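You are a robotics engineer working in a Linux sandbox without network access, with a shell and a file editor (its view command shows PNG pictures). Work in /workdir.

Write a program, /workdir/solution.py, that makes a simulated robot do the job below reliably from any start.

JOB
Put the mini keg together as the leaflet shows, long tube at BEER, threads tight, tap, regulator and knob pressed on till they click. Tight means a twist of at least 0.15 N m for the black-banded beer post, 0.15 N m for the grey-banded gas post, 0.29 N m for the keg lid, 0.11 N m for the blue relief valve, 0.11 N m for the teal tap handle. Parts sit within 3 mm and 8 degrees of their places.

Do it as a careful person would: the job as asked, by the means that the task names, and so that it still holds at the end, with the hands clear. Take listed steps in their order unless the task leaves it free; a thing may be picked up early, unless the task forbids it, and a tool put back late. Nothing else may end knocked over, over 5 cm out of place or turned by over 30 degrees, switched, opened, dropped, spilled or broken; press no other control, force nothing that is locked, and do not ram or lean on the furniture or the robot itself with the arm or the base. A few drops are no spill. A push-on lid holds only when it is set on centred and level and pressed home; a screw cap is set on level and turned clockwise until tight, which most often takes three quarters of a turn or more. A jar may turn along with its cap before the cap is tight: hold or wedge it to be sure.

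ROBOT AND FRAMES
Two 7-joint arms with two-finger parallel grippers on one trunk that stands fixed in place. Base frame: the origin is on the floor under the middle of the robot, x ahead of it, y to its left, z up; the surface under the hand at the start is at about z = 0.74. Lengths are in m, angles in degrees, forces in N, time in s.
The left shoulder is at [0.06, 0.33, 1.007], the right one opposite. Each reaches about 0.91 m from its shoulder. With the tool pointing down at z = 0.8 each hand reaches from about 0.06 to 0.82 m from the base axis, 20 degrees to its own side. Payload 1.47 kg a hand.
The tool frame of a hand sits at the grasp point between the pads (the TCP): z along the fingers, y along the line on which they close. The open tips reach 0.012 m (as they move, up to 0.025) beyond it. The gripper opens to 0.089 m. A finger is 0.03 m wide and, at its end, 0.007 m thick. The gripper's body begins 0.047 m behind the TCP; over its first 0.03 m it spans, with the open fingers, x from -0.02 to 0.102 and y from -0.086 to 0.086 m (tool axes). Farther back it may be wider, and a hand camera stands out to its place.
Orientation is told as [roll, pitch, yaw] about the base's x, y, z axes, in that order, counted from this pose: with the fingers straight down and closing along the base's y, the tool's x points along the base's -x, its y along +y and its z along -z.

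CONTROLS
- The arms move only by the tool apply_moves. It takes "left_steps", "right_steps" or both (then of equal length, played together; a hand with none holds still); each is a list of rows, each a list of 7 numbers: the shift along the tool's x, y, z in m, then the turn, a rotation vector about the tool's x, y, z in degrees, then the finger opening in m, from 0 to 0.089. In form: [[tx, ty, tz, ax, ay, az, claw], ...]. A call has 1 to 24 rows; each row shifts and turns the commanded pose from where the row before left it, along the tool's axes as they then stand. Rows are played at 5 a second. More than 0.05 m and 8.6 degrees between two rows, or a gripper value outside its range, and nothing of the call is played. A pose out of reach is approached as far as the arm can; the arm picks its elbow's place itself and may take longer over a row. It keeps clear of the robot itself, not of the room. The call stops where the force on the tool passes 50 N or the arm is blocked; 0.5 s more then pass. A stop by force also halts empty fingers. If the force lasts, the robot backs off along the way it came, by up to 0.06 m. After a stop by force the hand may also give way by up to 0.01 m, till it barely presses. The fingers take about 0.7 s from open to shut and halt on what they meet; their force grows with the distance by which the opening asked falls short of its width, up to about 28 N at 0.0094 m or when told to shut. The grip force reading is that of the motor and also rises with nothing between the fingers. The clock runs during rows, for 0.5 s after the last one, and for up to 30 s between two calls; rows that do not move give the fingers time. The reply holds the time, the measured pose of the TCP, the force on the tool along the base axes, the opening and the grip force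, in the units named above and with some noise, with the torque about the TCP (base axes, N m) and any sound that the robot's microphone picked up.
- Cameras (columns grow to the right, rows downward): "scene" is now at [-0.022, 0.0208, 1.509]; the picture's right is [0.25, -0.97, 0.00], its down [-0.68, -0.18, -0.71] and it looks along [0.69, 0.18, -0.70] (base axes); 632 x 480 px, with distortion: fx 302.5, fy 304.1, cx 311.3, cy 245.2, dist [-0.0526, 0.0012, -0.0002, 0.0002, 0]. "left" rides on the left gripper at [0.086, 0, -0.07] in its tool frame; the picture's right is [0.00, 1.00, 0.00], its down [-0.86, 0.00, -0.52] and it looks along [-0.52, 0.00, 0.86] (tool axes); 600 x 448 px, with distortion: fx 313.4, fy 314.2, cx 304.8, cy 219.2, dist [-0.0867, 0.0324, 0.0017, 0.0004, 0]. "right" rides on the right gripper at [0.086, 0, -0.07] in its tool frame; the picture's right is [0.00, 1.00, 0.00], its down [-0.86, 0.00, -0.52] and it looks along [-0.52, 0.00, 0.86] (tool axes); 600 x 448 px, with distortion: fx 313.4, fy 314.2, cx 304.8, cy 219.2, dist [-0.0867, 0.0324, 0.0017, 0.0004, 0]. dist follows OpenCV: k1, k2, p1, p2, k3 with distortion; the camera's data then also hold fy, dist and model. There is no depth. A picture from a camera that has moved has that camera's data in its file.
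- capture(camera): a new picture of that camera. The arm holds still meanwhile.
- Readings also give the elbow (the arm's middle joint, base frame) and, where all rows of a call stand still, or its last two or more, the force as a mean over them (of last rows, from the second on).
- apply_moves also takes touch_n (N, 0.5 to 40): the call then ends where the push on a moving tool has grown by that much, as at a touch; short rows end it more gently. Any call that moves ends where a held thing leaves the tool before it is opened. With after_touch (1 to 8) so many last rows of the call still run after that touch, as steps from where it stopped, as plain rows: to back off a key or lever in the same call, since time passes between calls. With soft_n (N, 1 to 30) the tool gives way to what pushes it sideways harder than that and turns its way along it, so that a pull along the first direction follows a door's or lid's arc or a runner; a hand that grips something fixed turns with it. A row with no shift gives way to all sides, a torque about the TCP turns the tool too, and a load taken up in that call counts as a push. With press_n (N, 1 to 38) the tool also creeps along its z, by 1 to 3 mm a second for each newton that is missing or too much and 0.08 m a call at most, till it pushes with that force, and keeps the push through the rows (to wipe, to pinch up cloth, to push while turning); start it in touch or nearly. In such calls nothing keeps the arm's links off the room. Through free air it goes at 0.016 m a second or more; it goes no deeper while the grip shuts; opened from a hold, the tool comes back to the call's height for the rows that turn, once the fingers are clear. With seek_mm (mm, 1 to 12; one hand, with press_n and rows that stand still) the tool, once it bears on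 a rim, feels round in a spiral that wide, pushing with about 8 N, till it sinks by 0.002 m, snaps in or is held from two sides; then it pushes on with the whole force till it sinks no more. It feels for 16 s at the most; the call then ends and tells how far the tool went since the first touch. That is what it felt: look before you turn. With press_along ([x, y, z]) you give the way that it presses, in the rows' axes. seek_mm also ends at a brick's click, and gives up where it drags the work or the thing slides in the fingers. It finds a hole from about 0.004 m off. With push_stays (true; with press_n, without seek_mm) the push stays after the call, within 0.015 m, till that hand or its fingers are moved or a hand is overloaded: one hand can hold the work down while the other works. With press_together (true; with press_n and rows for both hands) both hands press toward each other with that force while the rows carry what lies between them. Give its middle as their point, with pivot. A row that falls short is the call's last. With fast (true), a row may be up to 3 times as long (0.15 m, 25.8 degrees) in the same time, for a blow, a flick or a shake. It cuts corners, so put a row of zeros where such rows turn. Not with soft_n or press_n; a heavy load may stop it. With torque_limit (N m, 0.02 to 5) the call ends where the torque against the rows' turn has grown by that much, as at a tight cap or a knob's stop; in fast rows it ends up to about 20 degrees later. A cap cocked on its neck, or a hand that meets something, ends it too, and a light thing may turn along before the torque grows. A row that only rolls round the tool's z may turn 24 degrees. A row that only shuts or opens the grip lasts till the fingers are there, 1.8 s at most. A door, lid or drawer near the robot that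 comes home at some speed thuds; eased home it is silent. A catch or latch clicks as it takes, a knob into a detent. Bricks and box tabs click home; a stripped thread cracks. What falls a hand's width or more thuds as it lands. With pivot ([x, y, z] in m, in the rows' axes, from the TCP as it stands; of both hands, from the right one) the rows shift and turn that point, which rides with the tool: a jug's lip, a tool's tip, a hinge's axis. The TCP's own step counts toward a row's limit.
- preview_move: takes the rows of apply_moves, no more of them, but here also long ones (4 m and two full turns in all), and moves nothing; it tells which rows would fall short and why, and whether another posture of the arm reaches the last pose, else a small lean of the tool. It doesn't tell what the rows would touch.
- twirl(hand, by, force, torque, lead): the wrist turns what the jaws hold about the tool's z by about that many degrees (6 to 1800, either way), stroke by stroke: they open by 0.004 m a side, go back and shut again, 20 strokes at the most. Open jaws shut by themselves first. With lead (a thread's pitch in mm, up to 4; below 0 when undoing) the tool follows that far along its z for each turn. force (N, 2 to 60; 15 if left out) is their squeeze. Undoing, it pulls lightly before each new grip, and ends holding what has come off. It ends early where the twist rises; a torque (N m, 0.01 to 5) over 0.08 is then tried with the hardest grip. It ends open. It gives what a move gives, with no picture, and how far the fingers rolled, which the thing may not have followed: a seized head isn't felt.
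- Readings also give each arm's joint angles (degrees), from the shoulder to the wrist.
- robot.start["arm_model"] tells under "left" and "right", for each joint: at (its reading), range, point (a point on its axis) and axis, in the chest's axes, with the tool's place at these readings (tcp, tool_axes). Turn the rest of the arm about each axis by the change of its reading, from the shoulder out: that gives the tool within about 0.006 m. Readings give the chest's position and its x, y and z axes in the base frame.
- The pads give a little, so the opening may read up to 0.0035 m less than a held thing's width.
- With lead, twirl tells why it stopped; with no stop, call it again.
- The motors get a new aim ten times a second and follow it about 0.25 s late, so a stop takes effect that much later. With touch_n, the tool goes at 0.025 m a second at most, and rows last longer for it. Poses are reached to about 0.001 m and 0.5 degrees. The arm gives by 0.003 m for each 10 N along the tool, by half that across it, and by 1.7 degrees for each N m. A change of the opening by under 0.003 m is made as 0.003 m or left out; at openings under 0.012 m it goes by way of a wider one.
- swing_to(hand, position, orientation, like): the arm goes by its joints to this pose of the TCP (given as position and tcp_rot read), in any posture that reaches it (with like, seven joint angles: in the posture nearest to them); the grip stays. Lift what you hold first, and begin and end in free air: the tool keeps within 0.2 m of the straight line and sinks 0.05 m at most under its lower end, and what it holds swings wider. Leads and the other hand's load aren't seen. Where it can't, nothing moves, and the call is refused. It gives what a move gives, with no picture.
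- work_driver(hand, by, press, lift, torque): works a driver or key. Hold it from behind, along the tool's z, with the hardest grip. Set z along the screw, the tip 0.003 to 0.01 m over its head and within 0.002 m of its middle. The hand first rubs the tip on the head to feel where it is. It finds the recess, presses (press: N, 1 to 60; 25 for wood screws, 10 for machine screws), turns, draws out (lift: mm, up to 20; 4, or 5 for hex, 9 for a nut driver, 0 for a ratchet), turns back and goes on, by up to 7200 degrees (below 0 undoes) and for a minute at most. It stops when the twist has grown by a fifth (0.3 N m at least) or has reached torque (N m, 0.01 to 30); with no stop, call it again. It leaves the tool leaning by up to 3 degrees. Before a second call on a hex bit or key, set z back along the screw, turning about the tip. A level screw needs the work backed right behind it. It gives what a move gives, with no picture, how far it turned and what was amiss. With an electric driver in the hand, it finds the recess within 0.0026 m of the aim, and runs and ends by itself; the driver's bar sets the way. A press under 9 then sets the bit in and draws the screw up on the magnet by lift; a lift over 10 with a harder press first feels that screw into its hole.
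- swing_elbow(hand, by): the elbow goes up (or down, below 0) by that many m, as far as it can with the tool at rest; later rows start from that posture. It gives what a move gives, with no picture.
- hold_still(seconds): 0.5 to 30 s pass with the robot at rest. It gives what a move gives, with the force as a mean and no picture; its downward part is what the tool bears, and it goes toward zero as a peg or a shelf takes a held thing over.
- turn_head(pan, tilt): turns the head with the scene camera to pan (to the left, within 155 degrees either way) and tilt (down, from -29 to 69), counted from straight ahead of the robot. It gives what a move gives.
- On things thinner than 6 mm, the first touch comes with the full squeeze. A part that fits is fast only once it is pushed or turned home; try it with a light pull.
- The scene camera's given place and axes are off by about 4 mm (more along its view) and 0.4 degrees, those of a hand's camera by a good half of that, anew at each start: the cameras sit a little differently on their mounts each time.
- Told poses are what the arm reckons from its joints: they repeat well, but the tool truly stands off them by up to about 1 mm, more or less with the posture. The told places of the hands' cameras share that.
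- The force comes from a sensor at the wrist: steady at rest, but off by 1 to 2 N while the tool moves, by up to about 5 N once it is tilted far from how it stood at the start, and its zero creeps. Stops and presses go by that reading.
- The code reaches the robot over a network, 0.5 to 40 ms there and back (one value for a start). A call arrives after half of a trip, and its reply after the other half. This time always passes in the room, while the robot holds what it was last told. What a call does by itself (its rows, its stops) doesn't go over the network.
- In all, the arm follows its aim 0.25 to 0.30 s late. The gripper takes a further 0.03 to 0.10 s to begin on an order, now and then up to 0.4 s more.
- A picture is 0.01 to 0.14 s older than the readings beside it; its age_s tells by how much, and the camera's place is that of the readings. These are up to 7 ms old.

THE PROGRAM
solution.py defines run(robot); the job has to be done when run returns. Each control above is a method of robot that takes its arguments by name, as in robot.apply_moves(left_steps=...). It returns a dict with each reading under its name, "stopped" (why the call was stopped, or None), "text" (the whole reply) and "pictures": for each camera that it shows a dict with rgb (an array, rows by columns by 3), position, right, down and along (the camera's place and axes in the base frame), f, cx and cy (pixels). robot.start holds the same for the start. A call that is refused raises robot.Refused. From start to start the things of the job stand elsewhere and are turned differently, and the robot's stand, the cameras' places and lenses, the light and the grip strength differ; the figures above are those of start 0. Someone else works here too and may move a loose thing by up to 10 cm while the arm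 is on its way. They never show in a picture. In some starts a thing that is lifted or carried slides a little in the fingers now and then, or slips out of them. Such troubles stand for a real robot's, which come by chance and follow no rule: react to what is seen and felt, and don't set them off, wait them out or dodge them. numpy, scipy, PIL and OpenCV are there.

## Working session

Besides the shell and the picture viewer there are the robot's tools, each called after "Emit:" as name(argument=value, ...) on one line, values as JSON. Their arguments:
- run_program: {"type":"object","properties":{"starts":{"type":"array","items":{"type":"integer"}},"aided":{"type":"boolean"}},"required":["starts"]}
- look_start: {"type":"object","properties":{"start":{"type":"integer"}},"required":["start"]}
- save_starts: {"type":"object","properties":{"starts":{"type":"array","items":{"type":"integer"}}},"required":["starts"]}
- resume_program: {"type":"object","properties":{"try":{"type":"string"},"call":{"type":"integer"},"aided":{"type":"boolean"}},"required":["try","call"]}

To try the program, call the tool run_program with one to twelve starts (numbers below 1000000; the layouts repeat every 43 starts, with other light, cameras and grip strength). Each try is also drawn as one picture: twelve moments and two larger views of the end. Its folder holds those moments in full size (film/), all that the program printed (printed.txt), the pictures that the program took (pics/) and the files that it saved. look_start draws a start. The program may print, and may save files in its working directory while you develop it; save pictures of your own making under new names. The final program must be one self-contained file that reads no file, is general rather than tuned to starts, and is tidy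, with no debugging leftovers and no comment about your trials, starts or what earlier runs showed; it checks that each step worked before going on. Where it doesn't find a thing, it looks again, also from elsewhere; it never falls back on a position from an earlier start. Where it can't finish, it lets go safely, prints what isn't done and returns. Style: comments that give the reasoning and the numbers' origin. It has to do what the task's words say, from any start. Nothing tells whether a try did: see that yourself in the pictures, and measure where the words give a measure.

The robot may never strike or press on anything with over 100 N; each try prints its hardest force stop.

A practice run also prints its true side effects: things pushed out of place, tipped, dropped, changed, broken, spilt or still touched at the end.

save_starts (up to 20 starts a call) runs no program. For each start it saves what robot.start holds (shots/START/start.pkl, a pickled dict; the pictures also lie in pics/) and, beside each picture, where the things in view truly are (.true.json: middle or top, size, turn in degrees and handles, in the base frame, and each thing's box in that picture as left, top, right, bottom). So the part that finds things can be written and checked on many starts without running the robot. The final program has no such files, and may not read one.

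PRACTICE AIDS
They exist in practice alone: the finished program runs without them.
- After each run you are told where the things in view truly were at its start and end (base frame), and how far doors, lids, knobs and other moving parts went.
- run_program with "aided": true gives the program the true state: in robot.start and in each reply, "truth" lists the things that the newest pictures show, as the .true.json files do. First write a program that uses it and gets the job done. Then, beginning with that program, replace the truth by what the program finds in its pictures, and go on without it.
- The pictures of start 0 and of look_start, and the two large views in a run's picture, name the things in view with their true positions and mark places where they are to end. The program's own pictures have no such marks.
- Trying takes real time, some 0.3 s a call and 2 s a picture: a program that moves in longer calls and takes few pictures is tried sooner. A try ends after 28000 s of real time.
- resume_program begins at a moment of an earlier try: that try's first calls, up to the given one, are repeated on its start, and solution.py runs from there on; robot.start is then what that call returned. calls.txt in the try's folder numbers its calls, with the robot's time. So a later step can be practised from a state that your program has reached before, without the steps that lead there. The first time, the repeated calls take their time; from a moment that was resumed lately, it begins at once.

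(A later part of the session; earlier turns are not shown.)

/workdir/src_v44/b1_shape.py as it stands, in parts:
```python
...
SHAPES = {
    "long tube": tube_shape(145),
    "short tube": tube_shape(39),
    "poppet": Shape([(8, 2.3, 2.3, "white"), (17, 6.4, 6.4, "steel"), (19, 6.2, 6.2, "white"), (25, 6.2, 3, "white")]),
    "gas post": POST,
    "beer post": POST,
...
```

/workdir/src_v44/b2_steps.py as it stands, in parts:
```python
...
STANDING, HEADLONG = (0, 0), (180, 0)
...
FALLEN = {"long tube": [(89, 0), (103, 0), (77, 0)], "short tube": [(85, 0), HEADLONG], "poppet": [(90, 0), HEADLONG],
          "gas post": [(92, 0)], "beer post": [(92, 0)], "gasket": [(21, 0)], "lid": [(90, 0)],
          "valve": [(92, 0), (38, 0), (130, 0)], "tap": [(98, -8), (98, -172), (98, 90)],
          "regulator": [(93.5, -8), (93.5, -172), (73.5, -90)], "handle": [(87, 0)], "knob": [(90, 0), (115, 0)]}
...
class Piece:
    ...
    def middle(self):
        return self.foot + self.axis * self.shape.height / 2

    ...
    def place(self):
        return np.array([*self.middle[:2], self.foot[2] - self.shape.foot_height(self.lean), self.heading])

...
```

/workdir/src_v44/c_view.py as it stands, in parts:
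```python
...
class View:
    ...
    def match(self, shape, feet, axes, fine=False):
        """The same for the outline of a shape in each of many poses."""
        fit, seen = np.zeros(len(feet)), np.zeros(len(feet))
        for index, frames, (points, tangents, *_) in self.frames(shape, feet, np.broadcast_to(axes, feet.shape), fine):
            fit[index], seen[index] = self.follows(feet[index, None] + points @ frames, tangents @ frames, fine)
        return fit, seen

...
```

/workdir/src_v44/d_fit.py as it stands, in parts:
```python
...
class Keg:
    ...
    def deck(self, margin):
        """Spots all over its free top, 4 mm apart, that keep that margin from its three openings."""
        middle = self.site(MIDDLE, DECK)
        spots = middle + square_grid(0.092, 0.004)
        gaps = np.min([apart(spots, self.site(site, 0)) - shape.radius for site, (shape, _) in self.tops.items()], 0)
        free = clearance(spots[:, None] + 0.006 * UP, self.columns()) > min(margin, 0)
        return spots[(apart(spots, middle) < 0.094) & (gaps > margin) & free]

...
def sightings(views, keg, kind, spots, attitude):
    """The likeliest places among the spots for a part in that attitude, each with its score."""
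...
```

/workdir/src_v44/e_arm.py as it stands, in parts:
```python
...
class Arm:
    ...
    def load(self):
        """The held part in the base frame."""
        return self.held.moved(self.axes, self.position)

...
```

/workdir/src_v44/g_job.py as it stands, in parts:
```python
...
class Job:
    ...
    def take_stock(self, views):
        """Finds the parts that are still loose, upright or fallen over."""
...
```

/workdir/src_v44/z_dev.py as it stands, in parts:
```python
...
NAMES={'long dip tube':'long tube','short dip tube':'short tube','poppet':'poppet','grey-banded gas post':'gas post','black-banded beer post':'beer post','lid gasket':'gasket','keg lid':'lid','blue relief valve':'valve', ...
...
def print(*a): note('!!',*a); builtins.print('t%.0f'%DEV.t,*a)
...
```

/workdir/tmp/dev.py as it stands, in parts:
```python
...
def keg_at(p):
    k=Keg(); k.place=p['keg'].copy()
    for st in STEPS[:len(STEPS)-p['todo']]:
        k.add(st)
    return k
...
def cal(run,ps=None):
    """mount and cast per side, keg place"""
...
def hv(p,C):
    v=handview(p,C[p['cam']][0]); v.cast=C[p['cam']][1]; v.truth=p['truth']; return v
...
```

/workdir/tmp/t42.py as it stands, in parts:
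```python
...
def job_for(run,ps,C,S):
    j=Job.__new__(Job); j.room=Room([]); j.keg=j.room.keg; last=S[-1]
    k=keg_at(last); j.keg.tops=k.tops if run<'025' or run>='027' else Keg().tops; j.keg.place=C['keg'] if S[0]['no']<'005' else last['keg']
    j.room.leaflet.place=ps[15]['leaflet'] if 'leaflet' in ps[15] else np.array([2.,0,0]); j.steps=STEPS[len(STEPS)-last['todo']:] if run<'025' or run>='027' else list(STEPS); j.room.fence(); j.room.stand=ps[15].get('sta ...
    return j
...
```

```bash
cd /workdir; cat tmp/dev.py; cat tmp/t66.py; ls tmp/*.py | tr '\n' ' '; grep -n "class Keg" -A150 src/d_fit.py
```

```text
import pickle,glob,sys,re,time
for _f in sorted(glob.glob('/workdir/src/[a-y]*_*.py')): exec(open(_f).read())
np.set_printoptions(precision=4,suppress=True,linewidth=200)
NAMES={'long dip tube':'long tube','short dip tube':'short tube','poppet':'poppet','grey-banded gas post':'gas post','black-banded beer post':'beer post','lid gasket':'gasket','keg lid':'lid','blue relief valve':'valve','black beer tap':'tap','grey gas regulator':'regulator','teal tap handle':'handle','yellow pressure knob':'knob'}
def load(run,pat=''):
    out=[]
    for f in sorted(glob.glob(glob.glob('/workdir/runs/%s'%run)[0]+'/p[0-9]*.pkl')):
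        p=pickle.load(open(f,'rb')); p['no']=f[-7:-4]
        if re.search(pat,p['no']+' '+p['tag']): out.append(p)
    return out
def truefoot(t):
    n=NAMES[t['name']]; c=np.array(t['centre']); off={'tap':0.016,'regulator':0.0045}.get(n,0)
    return at_height(c-off*level(np.array(t['yaw']-90.)),t['foot_top_z'][0])
def crop(v,shape,foot,axis=UP,size=260,half=None,draw=True,label=''):
    axis=np.array(axis,float); mid=foot+axis*shape.height/2; c=v.project(mid); d=np.linalg.norm(mid-v.position)
    half=half or 1.25*np.hypot(shape.radius,shape.height/2)/d*v.focal[0]+4; k=size/2/half
    M=np.array([[k,0,size/2-k*c[0]],[0,k,size/2-k*c[1]]]); im=cv2.warpAffine(v.rgb,M,(size,size),flags=cv2.INTER_CUBIC)
    im=(255*np.clip(im/max(np.percentile(im,98),60),0,1)**0.8).astype(np.uint8)
    if draw:
      for idx,fr,(P,T,*_) in v.frames(shape,foot[None],axis[None],True):
        for q in v.project(foot+P@fr[0]): cv2.circle(im,tuple(int(x) for x in np.round(16*(k*(q-c)+size/2))),8,(255,0,255),-1,cv2.LINE_AA,4)
    cv2.putText(im,label,(2,12),0,0.4,(255,255,0)); return im
def sheet(ims,cols,name='a'):
    ims=list(ims)
    while len(ims)%cols: ims.append(ims[0]*0)
    cv2.imwrite('/workdir/tmp/%s.png'%name,np.vstack([np.hstack(ims[i:i+cols]) for i in range(0,len(ims),cols)])[...,::-1])
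def local(v,shape,foot,r=0.008,axis=UP):
    for rad,st,fine in ((r,0.0007,False),(0.0012,0.0003,True),(0.0003,0.0001,True)):
        F=foot+square_grid(rad,st); s,_=v.match(shape,F,axis,fine); foot=F[s.argmax()]
    return foot,s.max()
def kegtruth(ps):
    for p in ps:
        for t in p['truth'] or []:
            if t['name']=='mini keg': return np.array([*t['centre'][:2],0.9])
def calib(ps,k,shapes=None,verbose=False):
    vs=[View(p) for p in ps]; S=shapes or (PORT,NECK,PORT); mount=np.zeros(6); kp=np.array([k[0],k[1],0.])
    pts=lambda kp:[np.array([kp[0],kp[1],0.9])+s*0.068*level(np.array(90+kp[2])) for s in (-1,0,1)]
    for it in range(2):
        obs=[]
        for v in vs:
            v.remount(mount)
            for i,(sh,f) in enumerate(zip(S,pts(kp))):
                g,s=local(v,sh,f,0.009 if it==0 else 0.002); px=v.project(g+UP*sh.height)
                if s>0.25 and 10<px[0]<590 and 10<px[1]<(270 if abs(px[0]-300)<60 else 330): obs.append((v,i,px,s))
        def res(x):
            r=[]
            for v,i,px,s in obs:
                v.remount(x[:6]); r+=list((v.project(pts(x[6:])[i]+UP*S[i].height)-px)/0.5)
            return np.r_[r,x[:3]/0.003,x[3:6]/0.005]
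        o=least_squares(res,np.r_[mount,kp],x_scale=[.001]*8+[.1],loss='soft_l1'); mount,kp=o.x[:6],o.x[6:]
    r=res(o.x)[:-6]*0.5
    if verbose: print('mount',mount*1000,'keg',(kp[:2]-k[:2])*1000,'%.2f'%kp[2],'n',len(obs),'rms %.2f'%r.std(),'s',np.round([o_[3] for o_ in obs],2))
    return mount,kp,vs
def frame_of(rpy): return Rotation.from_euler('xyz', rpy, degrees=True).as_matrix() @ np.diag([-1.,1,-1])
def handview(p,m):
    r=p['read']; h=p['cam']; R=frame_of(r[h+'_tcp_rot']); v=View(p,m,(np.array(r[h+"_position"]),R))
    for b in finger_boxes(r[h+'_finger_gap']): v.hide(corners(b+np.array([[-1],[1]])*0.001)@R.T+r[h+'_position'])
    return v
def alltruth(ps):
    T={}
    for p in ps:
        for t in p['truth']:
            if t['name'] in NAMES: T[(t['name'],tuple(t['centre']))]=t
    return list(T.values())
def keg_at(p):
    k=Keg(); k.place=p['keg'].copy()
    for st in STEPS[:len(STEPS)-p['todo']]:
        k.add(st)
    return k
def overlay(v,items,c,half,size=400,label='',gamma=0.7):
    k=size/2/half; M=np.array([[k,0,size/2-k*c[0]],[0,k,size/2-k*c[1]]]); im=cv2.warpAffine(v.rgb,M,(size,size),flags=cv2.INTER_CUBIC)
    im=(255*np.clip(im/max(np.percentile(im,98),60),0,1)**gamma).astype(np.uint8)
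    for shape,foot,axis,*col in items:
      for idx,fr,(P,T,*_) in v.frames(shape,foot[None],np.array(axis)[None],True):
        for q in v.project(foot+P@fr[0]): cv2.circle(im,tuple(int(x) for x in np.round(16*(k*(q-c)+size/2))),8,col[0] if col else (255,0,255),-1,cv2.LINE_AA,4)
    cv2.putText(im,label,(2,12),0,0.45,(255,255,0)); return im

def recal(run,ps=None):
    """mounts as the present code would find them"""
    import os
    f='/workdir/tmp/mount_%s.pkl'%run
    if os.path.exists(f): return pickle.load(open(f,'rb'))
    ps=ps or load(run); out={}
    for side in('right','left'):
        mine=[p for p in ps if p['cam']==side][:7]; vs=[handview(p,np.zeros(6)) for p in mine]; k=Keg(); k.place=mine[3]['keg'].copy()
        out[side]=k.calibrate(vs[:3],finger_tip(vs[3:])); out[side+'keg']=k.place
    pickle.dump(out,open(f,'wb')); return out

def cal(run,ps=None):
    """mount and cast per side, keg place"""
    import os
    f='/workdir/tmp/cal_%s.pkl'%run
    if os.path.exists(f): return pickle.load(open(f,'rb'))
    ps=ps or load(run); out={}
    for side in('right','left'):
        mine=[p for p in ps if p['cam']==side][:7]; vs=[handview(p,np.zeros(6)) for p in mine]; k=Keg(); k.place=mine[3]['keg'].copy()
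        m=k.calibrate(vs[:3],finger_tip(vs[3:])); out[side]=(m,k.cast(vs[:3])); out['keg']=k.place
    pickle.dump(out,open(f,'wb')); return out
def hv(p,C):
    v=handview(p,C[p['cam']][0]); v.cast=C[p['cam']][1]; v.truth=p['truth']; return v
def runs(pat):
    import os
    return [os.path.basename(r) for r in sorted(glob.glob('/workdir/runs/'+pat)) if os.path.exists(r+'/p015.pkl')]
def load2(run,pat,glb='p[0-9]*'):
    for f in sorted(glob.glob('/workdir/runs/%s/%s.pkl'%(run,glb))):
        p=pickle.load(open(f,'rb')); p['no']=f[-7:-4]
        if re.search(pat,p['no']+' '+p['tag']): yield p
__name__='x'; exec(open('/workdir/tmp/t36.py').read())
import copy
def case(seed):
    g=np.random.default_rng(seed); st=int(g.integers(32)); i=int(g.integers(13))
    f='/workdir/tmp/room%d.pkl'%st
    import os
    if not os.path.exists(f):
        try: room,_=scene(st)
        except Exception: return None
        pickle.dump((room.keg.place,room.leaflet.place,[(p.kind,p.foot,p.axis,p.nose) for p in room.loose],room.stand,{k:v for k,v in room.arms[0].robot.start.items() if k!='pictures'}),open(f,'wb'))
    kp,lp,loose,stand,start=pickle.load(open(f,'rb'))
    r=R(); r.start=start; room=Room([Arm(r,'right'),Arm(r,'left')]); room.keg.place=kp; room.fence(); room.leaflet.place=lp; room.stand=stand; room.loose=[Piece(*q) for q in loose]
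    for step in STEPS[:i]:
        c=[p for p in room.loose if p.kind==step.kind]
        if c: room.loose.remove(c[0])
        room.keg.add(step)
    step=STEPS[i]; c=[p for p in room.loose if p.kind==step.kind]
    if not c: return None
    room.loose.remove(c[0]); o=at_height(c[0].foot,TABLE)
    for _ in range(200):
        p=o+(room.keg_home-o)*g.uniform(0,0.7)*(g.random()<0.6)+level(g.uniform(0,360))*0.1*np.sqrt(g.random())
        lean=FALLEN[step.kind][g.choice(len(FALLEN[step.kind]))] if FALLEN[step.kind] and (step.kind!='lid' or g.random()<0.3) else STANDING
        if step.kind in STUBBY and g.random()<0.4: lean=HEADLONG
        q=Piece.at(step.kind,np.append(p,g.uniform(0,360)),lean)
        if room.clearance(q.points()[None])[0]>0.001 and p[0]>room.keg_home[0]-0.22: break
    room.loose.append(q); return st,step,room,q
def solve(room,step,q):
    out=[]
    for _ in range(8):
        m=room.plan(q,step)
        if not m:
            s=room.room_for(q)
            if s: room.keg.place=room.keg.place+s[0]; out.append('slide'); continue
            m=room.clearing(q)
            if not m: return False,out
            out.append('clear')
        out.append(show(m))
        if m.goal.foot[2]>TABLE+0.031: return True,out
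        room.loose.remove(m.piece); n=Piece.at(m.goal.kind,m.goal.place+[0,0,0,np.random.uniform(-45,45)*(m.hold.width is None)],m.goal.attitude); room.loose.append(n)
        if m.piece is q: q=n
    return False,out
for seed in (range(int(sys.argv[1]),int(sys.argv[2])) if sys.argv[1]!='l' else map(int,sys.argv[2:])):
    c=case(seed)
    if not c: continue
    st,step,room,q=c; t0=time.time(); d=q.middle-room.keg_home
    ok,out=solve(room,step,q)
    print('OK  ' if ok else 'FAIL',seed,'st',st,step.kind,'keg',room.keg_home[:2],'at',d[:2].round(3),'r %.3f'%np.hypot(*d[:2]),'h %.0f lean %.0f'%(q.heading,q.lean),' '.join(out),'%.0fs'%(time.time()-t0),flush=True)
tmp/base.py tmp/dev.py tmp/e1.py tmp/e2.py tmp/e3.py tmp/e4.py tmp/e5.py tmp/e6.py tmp/ed.py tmp/exp.py tmp/kegline.py tmp/lay.py tmp/mont.py tmp/p1.py tmp/p2.py tmp/p3.py tmp/p4.py tmp/p5.py tmp/p6.py tmp/run.py tmp/run_hand.py tmp/sel.py tmp/stats.py tmp/t1.py tmp/t10.py tmp/t100.py tmp/t101.py tmp/t102.py tmp/t11.py tmp/t110.py tmp/t111.py tmp/t112.py tmp/t113.py tmp/t114.py tmp/t115.py tmp/t12.py tmp/t13.py tmp/t14.py tmp/t15.py tmp/t16.py tmp/t17.py tmp/t18.py tmp/t19.py tmp/t2.py tmp/t20.py tmp/t21.py tmp/t22.py tmp/t23.py tmp/t24.py tmp/t25.py tmp/t26.py tmp/t27.py tmp/t28.py tmp/t29.py tmp/t3.py tmp/t30.py tmp/t31.py tmp/t32.py tmp/t33.py tmp/t34.py tmp/t35.py tmp/t36.py tmp/t37.py tmp/t38.py tmp/t4.py tmp/t40.py tmp/t41.py tmp/t42.py tmp/t43.py tmp/t44.py tmp/t45.py tmp/t46.py tmp/t47.py tmp/t48.py tmp/t49.py tmp/t49b.py tmp/t5.py tmp/t50.py tmp/t51.py tmp/t52.py tmp/t53.py tmp/t54.py tmp/t55.py tmp/t56.py tmp/t57.py tmp/t58.py tmp/t59.py tmp/t6.py tmp/t60.py tmp/t61.py tmp/t62.py tmp/t63.py tmp/t64.py tmp/t65.py tmp/t66.py tmp/t67.py tmp/t68.py tmp/t7.py tmp/t70.py tmp/t71.py tmp/t72.py tmp/t73.py tmp/t74.py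 tmp/t75.py tmp/t76.py tmp/t77.py tmp/t78.py tmp/t79.py tmp/t8.py tmp/t80.py tmp/t81.py tmp/t82.py tmp/t83.py tmp/t84.py tmp/t85.py tmp/t86.py tmp/t87.py tmp/t88.py tmp/t89.py tmp/t9.py tmp/t90.py tmp/t91.py tmp/t92.py tmp/t93.py tmp/t94.py tmp/t95.py tmp/t96.py tmp/t97.py tmp/t98.py tmp/t99.py tmp/x1.py tmp/x2.py tmp/x2a.py tmp/x2b.py tmp/x2c.py tmp/x2d.py tmp/x3.py 51:class Keg:
52-    """Where the keg stands (x, y and the way its back faces) and what is on it so far."""
53-    # Points over its two labels, which are 36 by 20 mm. Nothing ever covers both, so it is followed by them.
54-    LABELS = np.vstack([mesh(around(0.011, 1.1 * MM), around(0.019, 1.2 * MM), [0]) + [-0.04, side * 0.055, 0]
55-                        for side in (-1, 1)])
56-
57-    def __init__(self):
58-        self.place = np.zeros(3)
59-        self.lettering = None  # how the labels look
60-        self.done = []  # the steps whose parts are on it
61-        self.tops = {BEER: (PORT, DECK), MIDDLE: (NECK, DECK), GAS: (PORT, DECK)}  # shape and its foot's height
62-
63-    def site(self, site, z, places=None):
64-        places = self.place if places is None else places
65-        return places * [1, 1, 0] + site * level(places[..., 2] + 90) + z * UP
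66-
67-    def columns(self):
68-        middle, back, left = self.site(MIDDLE, 0), level(self.place[2]), level(self.place[2] + 90)
69-        yield [*middle[:2], *middle[:2], 0.102, DECK]
70-        rim = middle + 0.0995 * level(np.arange(0, 361, 20.0))
71-        yield from ([*a[:2], *b[:2], 0.003, 0.908] for a, b in zip(rim, rim[1:]))
72-        yield [*(middle + 0.09 * back + 0.045 * left)[:2], *(middle + 0.09 * back - 0.045 * left)[:2], 0.014, 0.947]
73-        for site, shape in ((BEER, PORT), (MIDDLE, NECK), (GAS, PORT)):
74-            top = DECK + (FLANGE if shape is PORT else shape).height
75-            yield [*self.site(site, 0)[:2], *self.site(site, 0)[:2], shape.radius, top]
76-        for step in self.done:
77-            yield from self.part(step, step.home).columns() if "tube" not in step.kind else ()
78-
79-    def part(self, step, height):
80-        """A step's part over its place, with its foot at that height and its spout or gauge to the front."""
81-        nose = level(self.place[2] + 180) if step.kind in NOSES else None
82-        return Piece(step.kind, self.site(step.site, height), UP, nose)
83-
84-    def deck(self, margin):
85-        """Spots all over its free top, 4 mm apart, that keep that margin from its three openings."""
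86-        middle = self.site(MIDDLE, DECK)
87-        spots = middle + square_grid(0.092, 0.004)
88-        gaps = np.min([apart(spots, self.site(site, 0)) - shape.radius for site, (shape, _) in self.tops.items()], 0)
89-        free = clearance(spots[:, None] + 0.006 * UP, self.columns()) > min(margin, 0)
90-        return spots[(apart(spots, middle) < 0.094) & (gaps > margin) & free]
91-
92-    def hides(self, eye, points):
93-        """Whether the lines of sight to these points run through the barrel."""
94-        middle, sight = self.site(MIDDLE, 0), eye - points
95-        below_top = np.clip((DECK - points[:, 2]) / sight[:, 2], 0, 1)
96-        nearest = ((middle - points) * sight)[:, :2].sum(1) / ((sight[:, :2] ** 2).sum(1) + 1e-9)
97-        return (apart(points + sight * np.clip(nearest, 0, below_top)[:, None], middle) < 0.102) & (below_top > 0)
98-
99-    def add(self, step):
100-        self.done.append(step)
101-        if step.kind != "gasket":
102-            self.tops[step.site] = (FLANGE, DECK) if "tube" in step.kind else (SHAPES[step.kind], step.home)
103-
104-    def spot(self, view):
105-        """Finds the barrel anywhere on the table before the robot, in the head's picture. Tells whether it is seen."""
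106-        def score(feet, fine):
107-            fit, seen = view.match(BARREL, feet, UP, fine)
108-            return fit * seen
109-        foot, fit = search(score, np.array([0.6, 0, TABLE]),
110-                           [(False, (0.27, 0.003), (0.4, 0.003), (0, 1)), (True, (0.003, MM), (0.003, MM), (0, 1))])
111-        if fit > 0.3:
112-            self.place[:2] = foot[:2]
113-        return fit > 0.3
114-
115-    def fit(self, views, span, turn):
116-        """Fits its place, within that span and turn, to the outlines of its three openings."""
117-        def score(places, fine):
118-            fits = np.array([view.match(shape, self.site(site, z, places), UP, fine)
119-                             for view in views for site, (shape, z) in self.tops.items()])
120-            return fits.prod(1).sum(0) / (fits[:, 1].sum(0) + 0.5)
121-        self.place, _ = search(score, self.place, [(False, (span, 1.5 * MM), (span, 1.5 * MM), (turn, 1.5)),
122-                                                   (True, (1.2 * MM, 0.4 * MM), (1.2 * MM, 0.4 * MM), (1, 0.5))])
123-
124-    def labels(self, view, places, every=1):
125-        """What the picture shows where the labels would be for each place, and how much of it is in view."""
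126-        offsets = self.LABELS[::every] @ level_frames(places[:, 2])
127-        pixels = view.project(self.site(MIDDLE, DECK, places)[:, None] + offsets)
128-        return view.sample(view.detail, pixels), view.sample(view.open, pixels)
129-
130-    def learn(self, views):
131-        looks, shown = np.moveaxis([self.labels(view, self.place[None]) for view in views], 1, 0)
132-        self.lettering = ((looks * shown).sum(0) / (shown.sum(0) + 0.1))[0]
133-
134-    def follow(self, view, span, turn, least=0.6):
135-        """Finds the keg again within that span and turn, by the correlation of its labels with how they looked
136-        at first. That is over 0.9 where both show well, and under 0.8 at any wrong place. Tells whether it was seen."""
137-        def score(places, fine):
138-            every = 1 if fine else 5
139-            (look, shown), known = self.labels(view, places, every), self.lettering[::every]
140-            power = np.maximum(shown @ known ** 2, 0.3 * known @ known) * ((shown * look ** 2).sum(1) + 1e-6)
141-            return (shown * look) @ known / np.sqrt(power)
142-        stages = [(False, (span, 1.5 * MM), (span, 1.5 * MM), (turn, 1.5))]
143-        stages += [(True, *[(3 * step * MM, step * MM)] * 2, (min(turn, 3 * step), step)) for step in (0.45, 0.12)]
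144-        place, fit = search(score, self.place, stages)
145-        if fit > least:
146-            self.place = place
147-        return fit > least
148-
149-    def cast(self, views):
150-        """The tint of the bare plate before and behind the neck."""
151-        points = self.site(MIDDLE, DECK) + 0.05 * level(self.place[2] + np.append(around(45, 5), 180 + around(20, 5)))
152-        pixels = [view.project(points)[None] for view in views]
153-        tints = [view.sample(view.tint, at)[view.sample(view.open, at) > 0.9] for view, at in zip(views, pixels)]
154-        return np.median(np.vstack(tints), 0)
155-
156-    def calibrate(self, views, tip):
157-        """Fits the keg's place together with the error of the camera's mount, which views from three
158-        sides and the pixel of the shut fingers' tip tell apart. The mount is off by some 3 mm and
159-        0.005 rad; the finger tip is good to half a pixel, the keg, through the arm's own errors, to one."""
160-        unknowns = np.append(np.zeros(6), self.place)
161-        for span in (0.009, 0.002):
162-            sightings = []
163-            for view in views:
164-                for site, (shape, z) in self.tops.items():
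165-                    foot, fit = locate(view, shape, self.site(site, z), span)
166-                    if fit > 0.25:
167-                        sightings.append((view, site, z + shape.height, view.project(foot + UP * shape.height)))
168-
169-            def misfit(x):
170-                for view in views:
171-                    view.remount(x[:6])
172-                pixels = [view.project(self.site(site, z, x[6:])) - pixel for view, site, z, pixel in sightings]
173-                fingers = views[0].project(views[0].hand[0] + views[0].hand[1] @ SHUT_TIP) - tip
174-                return np.concatenate([np.ravel(pixels), fingers / 0.5, x[:3] / 0.003, x[3:6] / 0.005])
175-
176-            if len(sightings) < 6:
177-                raise Mishap("the keg's openings were not seen")
178-            unknowns = least_squares(misfit, unknowns, x_scale=[MM] * 8 + [0.1], loss="soft_l1", f_scale=2).x
179-            misfit(unknowns)
180-            self.place = unknowns[6:]
181-        return unknowns[:6]
182-
183-
184-class Leaflet:
185-    """The leaflet leans back by 30 degrees on a riser 0.1 high, which stands out 5 mm before it and 10 beside it;
186-    parts can stand close to that. Its place is the middle of its lower edge and the way its back faces."""
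187-    CORNERS = np.array([[0, -0.212, 0.84], [0, 0.212, 0.84], [0.153, 0.212, 1.105], [0.153, -0.212, 1.105]])
188-
189-    def __init__(self):
190-        self.place = np.array([2.0, 0, 0])
191-
192-    def fit(self, views, near):
193-        """Finds it about there, by where its pale sheet borders on wood: by the tints on both sides of its edges."""
194-        sides = np.roll(self.CORNERS, -1, 0) - self.CORNERS
195-        edges = self.CORNERS + sides * np.arange(0.025, 1, 0.05)[:, None, None]
196-        inward = np.array([1, -1])[:, None, None, None] * unit(np.roll(sides, -1, 0))
197-        pales = [np.diff(view.tint)[..., 0] for view in views]
198-
199-        def contrast(view, pale, inner, outer):
200-            shown = view.sample(view.open, inner) * view.sample(view.open, outer)
201-            return ((view.sample(pale, inner) - view.sample(pale, outer)).clip(-0.4, 0.4) * shown).sum(1)
```

```bash
cd /workdir; cat tmp/t42.py; cat tmp/t36.py | head -40; grep -n "pic" runs/047_start142/log.txt | sed -n '38,62p'
```

```text
exec(open('/workdir/tmp/dev.py').read())
import os
from multiprocessing import Pool
def boxmid(q): return q.middle+(0 if q.nose is None else q.nose*{'tap':0.016,'regulator':0.0045}[q.kind])
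class R: start=None
_share=share_out
def share_out(found,kinds):
    Job.found=found; return _share(found,kinds)
def sets(run,ps):
    hand=[p for p in ps if p['cam']!='scene']
    if not os.environ.get('NOFIRST'): yield 'first',hand[:14]
    if os.environ.get('FIRST'): return
    rest=hand[14:]; cur=[]
    for p in rest+[None]:
        if p and p['tag'].startswith('sweep'): cur.append(p)
        else:
            if len(cur)>=8: yield cur[0]['no'],cur[:8]
            if len(cur)>=16: yield cur[0]['no']+'+',cur[:16]
            cur=[]
def job_for(run,ps,C,S):
    j=Job.__new__(Job); j.room=Room([]); j.keg=j.room.keg; last=S[-1]
    k=keg_at(last); j.keg.tops=k.tops if run<'025' or run>='027' else Keg().tops; j.keg.place=C['keg'] if S[0]['no']<'005' else last['keg']
    j.room.leaflet.place=ps[15]['leaflet'] if 'leaflet' in ps[15] else np.array([2.,0,0]); j.steps=STEPS[len(STEPS)-last['todo']:] if run<'025' or run>='027' else list(STEPS); j.room.fence(); j.room.stand=ps[15].get('stand',[]) if not os.environ.get('NOSTAND') else []
    return j
def one(run):
    ps=load(run); C=cal(run,ps); out=[]; rows=[]
    for name,S in sets(run,ps):
        j=job_for(run,ps,C,S); vs=[hv(p,C) for p in S]; t0=time.time(); j.take_stock(vs); dt=time.time()-t0
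        T={}
        for p in S:
            for t in p['truth']:
                if t['name'] in NAMES and NAMES[t['name']] in [s.kind for s in j.steps] and not(apart(np.array(t['centre']),j.keg.place)<0.1): T[(t['name'],tuple(np.round(t['centre'],2)))]=t
        T=list(T.values()); msg=[]
        def ok(q,t): return NAMES[t['name']]==q.kind and np.linalg.norm(boxmid(q)-t['centre'])<0.007 and (abs(abs(q.lean)-t['tilt'])<10 or t['tilt']>30 and q.kind in STUBBY+('gasket',))
        for t in T:
            kind=NAMES[t['name']]; m=[q for q in j.room.loose if ok(q,t)]; sc=max([s for s,q in j.found if ok(q,t)],default=0)
            dn=wrap(bearing(m[0].nose)-t['yaw']+90) if m and m[0].nose is not None and t['tilt']<5 else 0
            rival=max([(s,q.kind,round(q.lean)) for s,q in j.found if np.linalg.norm(q.middle-t['centre'])<0.03 and not ok(q,t)],default=(0,'',0))
            rows.append((kind,t['tilt']>8,True,sc,dn,max([s for s,q in j.found if q.kind==kind and np.linalg.norm(q.middle-t['centre'])<0.04 and not ok(q,t)],default=0)/(sc+1e-3)))
            if not m or abs(dn)>6 or t['tilt']>8: msg.append('  %s %s tilt %d rel %s score %.2f nose %.0f rival %.2f %s %d'%('ok' if m else 'MISSED',kind,t['tilt'],(np.array(t['centre'])-j.keg.site(0,0.74)).round(3),sc,dn,*rival))
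        for s,q in j.found:
            if not any(np.linalg.norm(q.middle-t['centre'])<0.04 for t in T):
                rows.append((q.kind,not q.upright,False,s,0))
                if q in j.room.loose or s>0.18: msg.append('  %s %s lean %d rel %s %.2f'%('FALSE' if q in j.room.loose else 'ghost',q.kind,q.lean,(q.middle-j.keg.site(0,0.74)).round(3),s))
        out.append('\n'.join(['%s %s %.0fs'%(run,name,dt)]+msg))
    return '\n'.join(out),rows
if __name__=='__main__':
    cv2.setNumThreads(1); rs=sum([runs(a) for a in sys.argv[1:]],[]); rows=[]
    with Pool(2) as P:
        for o,r in P.imap(one,rs): print(o,flush=True); rows+=r
    for k in SHAPES:
        for ly in (False,True):
            a=sorted(r[3] for r in rows if r[:3]==(k,ly,True)); b=sorted(r[3] for r in rows if r[:3]==(k,ly,False))
            if a or b: print('%-10s %s'%(k,'lying' if ly else 'up   '),'true',np.round(a[:3],2),'med %.2f'%(np.median(a) if a else 0),'false',np.round(b[-3:],2),'rival',np.round(sorted(r[5] for r in rows if r[:3]==(k,ly,True))[-3:],2))
exec(open('/workdir/tmp/dev.py').read())
sys.path.insert(0,'tmp'); from lay import things
class R: pass
def scene(st):
    T=things(st); k=[t for t in T if t['name']=='mini keg']
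    r=R(); r.start=pickle.load(open('shots/%d/start.pkl'%st,'rb')); arms=[Arm(r,'right'),Arm(r,'left')]
    room=Room(arms); room.keg.place=np.array([*k[0]['centre'][:2],0.]); room.fence()
    f=room.leaflet.fit([View(r.start['pictures']['scene'])],room.keg.place+[0.215,0,0],0.064,12)
    for t in T:
        if t['name'] in NAMES:
            n=NAMES[t['name']]
            if not t['tilt']: room.loose.append(Piece(n,truefoot(t),UP,level(t['yaw']-90.) if n in NOSES else None))
    if st==21: room.loose.append(Piece('gas post',np.array([0.704,0.096,0.74]))); room.leaflet.place=np.array([0.7642,0.11,0.5])
    room.note_stand(); return room,f
def show(m): return '%s%.0f/%.1f'%(m.arm.side[0],m.hold.tilt,m.cost)+('C%.0f'%m.hold.skew if m.hold.width is None else 'p' if m.hold.width<0.009 else '')+('*' if m.goal.foot[2]<0.77 else '')
if __name__=='__main__':
  for st in map(int,sys.argv[1:]):
    room,f=scene(st); out=[]; t0=time.time()
    for step in STEPS:
        c=[p for p in room.loose if p.kind==step.kind]
        if c:
            m=room.plan(c[0],step)
            if not m:
                s=room.room_for(c[0]); out.append('!!%s %s shift %s'%(step.kind,(c[0].foot-room.keg.site(0,0))[:2],s and s[0]))
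                if s is not None: room.keg.place=room.keg.place+s[0]; m=room.plan(c[0],step); out.append(show(m) if m else "NONE")
            elif m.cost>6 or m.goal.foot[2]<0.77: out.append(step.kind+':'+show(m))
            room.loose.remove(c[0])
        else: out.append('(no %s)'%step.kind)
        room.keg.add(step)
    print(st,'L%.2f%s'%(f,(room.leaflet.place-room.keg_home*[1,1,0]).round(3)),room.keg_home[:2],'%.0fs'%(time.time()-t0),' '.join(out))
194:#153   pic 032 sight beer post
209:#165   pic 033 approach beer post
232:#186   pic 034 view_keg beer post
236:== plan gasket left cost 2.5 tilt 0 width 10 pick [  0.4773  -0.0857   0.7675 337.5      0.    ] place [  0.608    0.0726   0.9425 337.5      0.    ]
238:#188   pic 035 approach gasket
244:#193   pic 036 sight gasket
252:#199   pic 037 view_keg gasket
261:#203   pic 038 view_keg lid
265:#205   pic 039 sweep lid
267:#207   pic 040 sweep lid
269:#209   pic 041 sweep lid
271:#211   pic 042 sweep lid
274:#214   pic 043 sweep lid
276:#216   pic 044 sweep lid
278:#218   pic 045 sweep lid
280:#220   pic 046 sweep lid
284:#223   pic 047 sweep lid
286:#225   pic 048 sweep lid
289:#228   pic 049 sweep lid
291:#230   pic 050 sweep lid
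295:#234   pic 051 sweep lid
297:#236   pic 052 sweep lid
299:#238   pic 053 sweep lid
301:#240   pic 054 sweep lid
304:#242   pic 055 view_keg lid
```

```bash
cd /workdir; cat > tmp/t120.py <<'E'
__name__='x'; exec(open('/workdir/tmp/t42.py').read())
for run in sys.argv[1:]:
    ps=load(run); C=cal(run,ps); hand=[p for p in ps if p['cam']!='scene'][14:]
    for i,p in enumerate(hand):
        if p['tag'].startswith('view_keg') and i>=16 and all(q['tag'].startswith('sweep') for q in hand[i-16:i]):
            S=hand[i-16:i+1]; j=job_for(run,ps,C,S); j.keg.done=keg_at(p).done; vs=[hv(q,C) for q in S]; kind=j.steps[0].kind
            spots = j.keg.deck(-0.012 if kind == "gasket" else min(SHAPES[kind].radius - 0.002, 0.013))
            found = [pair for attitude in (STANDING,*FALLEN[kind]) for pair in sightings(vs, j.keg, kind, spots, attitude)]
            found.sort(key=lambda a:-a[0]); j.take_stock(vs[:-1])
            T={(tuple(t['centre']),t['tilt']) for q in S for t in q['truth'] if NAMES.get(t['name'])==kind}
            print(run,p['no'],kind,'keg',j.keg.place[:2],'true',T,'\n    top',[(round(s,2),q.middle.round(3).tolist(),round(q.lean)) for s,q in found[:3]],'\n    table',[(round(q.score,2),q.middle.round(3).tolist(),round(q.lean)) for q in j.room.loose if q.kind==kind],flush=True)
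E
for d in runs/0{38,39,4?}_*; do [ -f $d/log.txt ] && python3 - $d <<'E'
import sys,re
tags=[l.split()[3] for l in open(sys.argv[1]+'/log.txt') if re.match(r'#\d+\s+pic',l)]
s=''.join('s' if t=='sweep' else 'v' if t=='view_keg' else '.' for t in tags)
if 's'*16+'v' in s: print(sys.argv[1][5:],end=' ')
E
done
```

```text
038_start50 038_start51 038_start52 038_start54 038_start55 038_start57 038_start58 038_start59 039_start62 039_start65 039_start66 039_start67 039_start68 041_start100 041_start101 041_start102 041_start103 041_start104 041_start97 041_start98 041_start99 043_start100 043_start103 043_start97 043_start98 044_start105 044_start109 047_start132 047_start138 047_start140 047_start142 
```

```bash
cd /workdir; (timeout 500 python3 tmp/t120.py 047_start142 047_start132 047_start138 047_start140 044_start105 044_start109 043_start100 043_start103 043_start97 043_start98 039_start62 039_start65 > tmp/o1.txt 2>&1 &  timeout 500 python3 tmp/t120.py 038_start50 038_start51 038_start52 038_start54 038_start55 038_start57 038_start58 038_start59 039_start66 039_start67 039_start68 > tmp/o2.txt 2>&1; wait); cat tmp/o1.txt tmp/o2.txt | sed 's/np.float64//g' | cut -c1-200
```

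```text
047_start142 055 lid keg [0.5983 0.0501] true {((0.757, 0.009, 0.749), 0)} 
    top [((0.29), [0.677, 0.068, 0.929], 90), ((0.22), [0.675, 0.091, 0.929], 90), ((0.22), [0.616, -0.033, 0.929], 90)] 
    table [((0.71), [0.755, 0.009, 0.749], 0)]
047_start142 075 lid keg [0.6225 0.0362] true {((0.757, 0.009, 0.749), 0)} 
    top [((0.27), [0.702, 0.008, 0.929], 90), ((0.25), [0.701, 0.04, 0.929], 90), ((0.2), [0.669, 0.081, 0.909], 0)] 
    table [((0.72), [0.755, 0.009, 0.749], 0)]
047_start142 101 lid keg [0.6345 0.0368] true {((0.763, 0.008, 0.749), 0)} 
    top [((0.24), [0.714, 0.007, 0.929], 90), ((0.23), [0.714, 0.039, 0.929], 90), ((0.19), [0.556, 0.015, 0.929], 90)] 
    table [((0.72), [0.762, 0.008, 0.749], 0)]
047_start132 040 poppet keg [0.5497 0.0509] true {((0.55, 0.263, 0.772), 0), ((0.517, 0.048, 0.766), 90)} 
    top [((0.16), [0.514, 0.111, 0.906], 90), ((0.16), [0.515, 0.093, 0.906], 90), ((0.15), [0.504, -0.009, 0.906], 90)] 
    table [((0.53), [0.549, 0.265, 0.772], 0)]
047_start132 061 poppet keg [0.5495 0.0507] true {((0.517, 0.048, 0.766), 90), ((0.551, -0.017, 0.921), 0)} 
    top [((0.15), [0.515, 0.094, 0.906], 90), ((0.15), [0.509, -0.003, 0.906], 90), ((0.15), [0.514, 0.111, 0.906], 90)] 
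    table []
047_start132 079 poppet keg [0.5494 0.051 ] true {((0.517, 0.048, 0.766), 90), ((0.551, -0.017, 0.921), 0)} 
    top [((0.16), [0.514, 0.111, 0.906], 90), ((0.15), [0.514, 0.093, 0.906], 90), ((0.15), [0.51, -0.0, 0.913], 180)] 
    table []
047_start132 097 poppet keg [0.5497 0.051 ] true {((0.517, 0.048, 0.766), 90), ((0.551, -0.017, 0.921), 0)} 
    top [((0.15), [0.514, 0.11, 0.906], 90), ((0.15), [0.514, 0.094, 0.906], 90), ((0.15), [0.51, -0.0, 0.913], 180)] 
    table []
047_start132 115 poppet keg [0.5499 0.0509] true {((0.517, 0.048, 0.766), 90), ((0.551, -0.017, 0.921), 0)} 
    top [((0.15), [0.514, 0.111, 0.906], 90), ((0.14), [0.515, 0.093, 0.906], 90), ((0.14), [0.625, 0.092, 0.913], 180)] 
    table []
047_start138 086 knob keg [ 0.6524 -0.0924] true {((0.423, -0.874, 0.007), 180)} 
    top [] 
    table []
047_start138 104 knob keg [ 0.6522 -0.0921] true {((0.423, -0.874, 0.007), 180)} 
    top [] 
    table []
047_start138 122 knob keg [ 0.6522 -0.0924] true {((0.423, -0.874, 0.007), 180)} 
    top [] 
    table []
047_start138 140 knob keg [ 0.6524 -0.0925] true {((0.423, -0.874, 0.007), 180)} 
    top [] 
    table []
047_start140 092 tap keg [0.6481 0.0963] true {((0.511, 0.303, 0.772), 0)} 
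    top [((0.07), [0.582, 0.039, 0.932], 0), ((0.06), [0.599, 0.04, 0.932], 0), ((0.05), [0.602, 0.161, 0.932], 0)] 
    table [((0.4), [0.528, 0.297, 0.772], 0)]
044_start105 069 gasket keg [ 0.5523 -0.0978] true {((0.551, -0.099, 0.91), 10)} 
    top [((0.32), [0.548, -0.102, 0.913], 21), ((0.26), [0.548, -0.094, 0.913], 21), ((0.24), [0.547, -0.103, 0.903], 0)] 
    table []
044_start105 090 gasket keg [ 0.5523 -0.0979] true {((0.551, -0.099, 0.91), 10)} 
    top [((0.32), [0.548, -0.102, 0.913], 21), ((0.25), [0.548, -0.094, 0.913], 21), ((0.23), [0.547, -0.093, 0.903], 0)] 
    table []
044_start109 056 gasket keg [ 0.5507 -0.0004] true {((0.55, 0.0, 0.91), 11)} 
    top [((0.29), [0.547, 0.004, 0.913], 21), ((0.28), [0.546, -0.004, 0.913], 21)] 
    table []
043_start100 109 knob keg [0.5501 0.0001] true {((0.411, -0.217, 0.747), 0)} 
    top [] 
    table [((0.65), [0.411, -0.216, 0.747], 0)]
043_start100 126 knob keg [ 0.5501 -0.    ] true {((0.411, -0.217, 0.747), 0)} 
    top [] 
    table [((0.64), [0.411, -0.216, 0.747], 0)]
043_start100 143 knob keg [0.5503 0.0002] true {((0.411, -0.217, 0.747), 0)} 
    top [] 
    table [((0.64), [0.411, -0.215, 0.747], 0)]
043_start100 160 knob keg [0.55   0.0002] true {((0.411, -0.217, 0.747), 0)} 
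    top [] 
    table [((0.63), [0.41, -0.215, 0.747], 0)]
043_start100 177 knob keg [0.5501 0.0001] true {((0.411, -0.217, 0.747), 0)} 
    top [] 
    table [((0.65), [0.411, -0.216, 0.747], 0)]
043_start103 082 knob keg [0.55   0.1008] true {((0.467, -0.254, 0.747), 0)} 
    top [] 
    table [((0.62), [0.465, -0.255, 0.747], 0)]
043_start103 099 knob keg [0.5494 0.1001] true {((0.467, -0.254, 0.747), 0)} 
    top [] 
    table [((0.62), [0.465, -0.255, 0.747], 0)]
043_start103 116 knob keg [0.55  0.101] true {((0.467, -0.254, 0.747), 0)} 
    top [] 
    table [((0.63), [0.465, -0.255, 0.747], 0)]
043_start103 133 knob keg [0.5495 0.1004] true {((0.467, -0.254, 0.747), 0)} 
    top [] 
    table [((0.63), [0.465, -0.255, 0.747], 0)]
043_start103 150 knob keg [0.5494 0.1004] true {((0.467, -0.254, 0.747), 0)} 
    top [] 
    table [((0.62), [0.465, -0.255, 0.747], 0)]
043_start103 195 knob keg [0.5496 0.1002] true {((0.572, 0.407, 0.747), 0)} 
    top [] 
    table [((0.4), [0.571, 0.409, 0.747], 0)]
043_start103 221 knob keg [0.5496 0.1003] true {((0.572, 0.407, 0.747), 0)} 
    top [] 
    table [((0.4), [0.571, 0.408, 0.747], 0)]
043_start97 101 knob keg [0.6872 0.1008] true {((0.473, -0.255, 0.747), 0)} 
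    top [] 
    table [((0.6), [0.472, -0.256, 0.747], 0)]
043_start97 118 knob keg [0.6872 0.1008] true {((0.473, -0.255, 0.747), 0)} 
    top [] 
    table [((0.6), [0.471, -0.256, 0.747], 0)]
043_start97 135 knob keg [0.687  0.1008] true {((0.473, -0.255, 0.747), 0)} 
    top [] 
    table [((0.6), [0.472, -0.255, 0.747], 0)]
043_start97 152 knob keg [0.6872 0.1004] true {((0.473, -0.255, 0.747), 0)} 
    top [] 
    table [((0.59), [0.472, -0.256, 0.747], 0)]
043_start97 169 knob keg [0.6872 0.1009] true {((0.473, -0.255, 0.747), 0)} 
    top [] 
    table [((0.61), [0.472, -0.255, 0.747], 0)]
043_start98 099 knob keg [0.5501 0.0007] true {((0.512, -0.189, 0.747), 0)} 
    top [] 
    table [((0.64), [0.511, -0.188, 0.747], 0)]
043_start98 116 knob keg [0.5502 0.0008] true {((0.512, -0.189, 0.747), 0)} 
    top [] 
    table [((0.63), [0.511, -0.189, 0.747], 0)]
043_start98 133 knob keg [0.5501 0.0008] true {((0.512, -0.189, 0.747), 0)} 
    top [] 
    table [((0.62), [0.511, -0.188, 0.747], 0)]
043_start98 150 knob keg [0.55  0.001] true {((0.512, -0.189, 0.747), 0)} 
    top [] 
    table [((0.63), [0.511, -0.189, 0.747], 0)]
043_start98 167 knob keg [0.5498 0.0009] true {((0.512, -0.189, 0.747), 0)} 
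    top [] 
    table [((0.62), [0.511, -0.189, 0.747], 0)]
043_start98 186 knob keg [0.5498 0.0002] true {((0.843, -0.033, 0.753), 90)} 
    top [] 
    table []
043_start98 203 knob keg [0.5494 0.0007] true {((0.843, -0.033, 0.753), 90)} 
    top [] 
    table []
043_start98 220 knob keg [0.5494 0.0007] true {((0.843, -0.033, 0.753), 90)} 
    top [] 
    table []
043_start98 237 knob keg [0.5494 0.0011] true {((0.843, -0.033, 0.753), 90)} 
    top [] 
    table []
043_start98 254 knob keg [0.5497 0.0005] true {((0.843, -0.033, 0.753), 90)} 
    top [] 
    table []
039_start62 092 gasket keg [ 0.5504 -0.0993] true {((0.557, -0.059, 0.932), 28)} 
    top [((0.15), [0.556, -0.056, 0.913], 21), ((0.15), [0.558, -0.052, 0.913], 21), ((0.13), [0.558, -0.05, 0.913], 21)] 
    table []
039_start65 044 poppet keg [0.5514 0.0502] true {((0.639, 0.25, 0.772), 0), ((0.508, 0.003, 0.906), 90)} 
    top [((0.26), [0.508, 0.003, 0.906], 90), ((0.16), [0.509, 0.002, 0.906], 90), ((0.15), [0.509, 0.107, 0.906], 90)] 
    table [((0.48), [0.64, 0.251, 0.772], 0)]
038_start50 055 gas post keg [0.5505 0.0013] true {((0.767, -0.028, 0.752), 90)} 
    top [((0.2), [0.512, -0.055, 0.913], 92), ((0.19), [0.624, 0.014, 0.913], 92), ((0.18), [0.512, -0.054, 0.913], 92)] 
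    table [((0.35), [0.767, -0.027, 0.753], 92)]
038_start50 073 gas post keg [0.5508 0.0013] true {((0.767, -0.028, 0.752), 90)} 
    top [((0.2), [0.512, -0.055, 0.913], 92), ((0.19), [0.625, 0.004, 0.913], 92), ((0.19), [0.499, -0.046, 0.913], 92)] 
    table [((0.36), [0.767, -0.027, 0.753], 92)]
038_start50 132 gasket keg [0.5136 0.0142] true {((0.526, 0.023, 0.914), 24)} 
    top [((0.72), [0.526, 0.023, 0.913], 21), ((0.41), [0.526, 0.023, 0.913], 21), ((0.36), [0.525, 0.023, 0.913], 21)] 
    table []
038_start50 208 tap keg [0.5122 0.0141] true {((0.354, 0.576, 1.081), 68), ((0.354, 0.575, 1.082), 68), ((0.602, 0.132, 1.011), 46), ((0.322, 0.203, 1.009), 46), ((0.583, 0.343, 1.01), 46), ((0.354, 0
    top [((0.09), [0.537, 0.009, 0.913], 98), ((0.09), [0.536, 0.01, 0.913], 98), ((0.09), [0.536, 0.009, 0.913], 98)] 
    table []
038_start50 226 tap keg [0.512  0.0144] true {((0.354, 0.575, 1.082), 68), ((0.673, 0.023, 1.009), 47), ((0.323, 0.203, 1.009), 47), ((0.354, 0.574, 1.082), 68), ((0.481, 0.463, 1.009), 47), ((0.583, 
    top [((0.1), [0.536, 0.008, 0.913], 98), ((0.09), [0.536, 0.009, 0.913], 98), ((0.09), [0.536, 0.008, 0.913], 98)] 
    table []
038_start51 059 beer post keg [0.6003 0.0016] true {((0.871, -0.047, 0.752), 97)} 
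    top [((0.29), [0.676, 0.002, 0.913], 92), ((0.21), [0.562, -0.054, 0.913], 92), ((0.2), [0.56, -0.053, 0.913], 92)] 
    table []
038_start51 078 beer post keg [0.6001 0.0015] true {((0.871, -0.047, 0.752), 97)} 
    top [((0.28), [0.676, 0.004, 0.913], 92), ((0.21), [0.562, -0.053, 0.913], 92), ((0.2), [0.548, -0.045, 0.913], 92)] 
    table []
038_start51 097 beer post keg [0.5993 0.0017] true {((0.871, -0.047, 0.752), 97)} 
    top [((0.29), [0.676, 0.006, 0.913], 92), ((0.22), [0.562, -0.053, 0.913], 92), ((0.22), [0.676, -0.013, 0.913], 92)] 
    table []
038_start51 169 valve keg [0.6001 0.0008] true {((0.615, -0.081, 0.91), 90)} 
    top [((0.49), [0.615, -0.081, 0.911], 92), ((0.37), [0.613, -0.081, 0.91], 38), ((0.34), [0.614, -0.08, 0.91], 0)] 
    table []
038_start52 048 gas post keg [ 0.6493 -0.0985] true {((0.202, -0.096, 0.058), 96)} 
    top [((0.3), [0.725, -0.106, 0.913], 92), ((0.21), [0.723, -0.087, 0.913], 92), ((0.21), [0.608, -0.153, 0.913], 92)] 
    table []
038_start52 067 gas post keg [ 0.6495 -0.0984] true {((0.202, -0.096, 0.058), 96)} 
    top [((0.29), [0.725, -0.105, 0.913], 92), ((0.22), [0.724, -0.116, 0.913], 92), ((0.21), [0.611, -0.153, 0.913], 92)] 
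    table []
038_start52 086 gas post keg [ 0.6497 -0.0992] true {((0.202, -0.096, 0.058), 96)} 
    top [((0.24), [0.727, -0.102, 0.913], 92), ((0.22), [0.727, -0.115, 0.913], 92), ((0.19), [0.613, -0.155, 0.913], 92)] 
    table []
038_start54 141 valve keg [0.6487 0.0993] true {((0.186, -0.137, 0.011), 90)} 
    top [] 
    table []
038_start54 159 valve keg [0.6488 0.0995] true {((0.186, -0.137, 0.011), 90)} 
    top [] 
    table []
038_start54 177 valve keg [0.6491 0.0995] true {((0.186, -0.137, 0.011), 90)} 
    top [] 
    table []
038_start55 060 beer post keg [0.5502 0.001 ] true {((0.498, -0.055, 0.92), 0)} 
    top [((0.46), [0.498, -0.054, 0.92], 0), ((0.24), [0.627, 0.004, 0.913], 92), ((0.19), [0.623, -0.015, 0.913], 92)] 
    table []
038_start55 104 gasket keg [0.551  0.0007] true {((0.549, 0.042, 0.932), 28)} 
    top [((0.16), [0.551, 0.045, 0.913], 21), ((0.14), [0.546, 0.046, 0.913], 21), ((0.13), [0.537, 0.056, 0.913], 21)] 
    table []
038_start57 046 gas post keg [0.5508 0.0021] true {((0.56, 0.046, 0.92), 0)} 
    top [((0.46), [0.56, 0.047, 0.92], 0), ((0.25), [0.627, 0.002, 0.913], 92), ((0.19), [0.623, 0.016, 0.913], 92)] 
    table []
038_start57 065 gas post keg [0.5508 0.0018] true {((0.568, 0.049, 0.92), 0)} 
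    top [((0.45), [0.568, 0.05, 0.92], 0), ((0.24), [0.626, -0.012, 0.913], 92), ((0.2), [0.511, -0.053, 0.913], 92)] 
    table []
038_start57 122 gasket keg [0.5511 0.0019] true {((0.524, 0.032, 0.912), 19)} 
    top [((0.62), [0.524, 0.033, 0.913], 21), ((0.36), [0.524, 0.034, 0.913], 21), ((0.33), [0.523, 0.031, 0.913], 21)] 
    table []
038_start57 157 valve keg [0.5502 0.002 ] true {((-0.631, -0.695, 0.011), 90)} 
    top [] 
    table []
038_start57 175 valve keg [0.5506 0.002 ] true {((-0.631, -0.695, 0.011), 90)} 
    top [] 
    table []
038_start57 193 valve keg [0.5503 0.0021] true {((-0.631, -0.695, 0.011), 90)} 
    top [] 
    table []
```

```bash
cd /workdir; cat tmp/ed.py; python3 - <<'E'
import glob,re
import numpy as np
for f in sorted(glob.glob('runs/0[234][0-9]_*/log.txt')):
    last=None; mr=False
    for l in open(f):
        if 'make_room' in l: mr=True
        m=re.match(r'\s+keg \[\s*(\S+)\s+(\S+)',l)
        if m:
            p=np.array([float(m[1]),float(m[2])])
            if last is not None and np.linalg.norm(p-last)>0.012 and not mr: print(f,last,p)
            last=p; mr=False
E
```

```text
def sub(f,a,b,cnt=1):
    f='/workdir/src/'+f; s=open(f).read(); assert a in s,(f,a); open(f,'w').write(s.replace(a,b,cnt))
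def cut(f,a,b,new):
    """replace from the start of a up to the start of b"""
    f='/workdir/src/'+f; s=open(f).read(); i=s.index(a); j=s.index(b,i+1) if b else len(s); open(f,'w').write(s[:i]+new+s[j:])
runs/027_start5/log.txt [ 0.5598 -0.0497] [ 0.5471 -0.0511]
runs/027_start5/log.txt [ 0.5536 -0.0569] [ 0.5423 -0.0494]
runs/033_start18/log.txt [ 0.5502 -0.0488] [ 0.5672 -0.0589]
runs/044_start112/log.txt [0.6512 0.0018] [ 0.6534 -0.0102]
```

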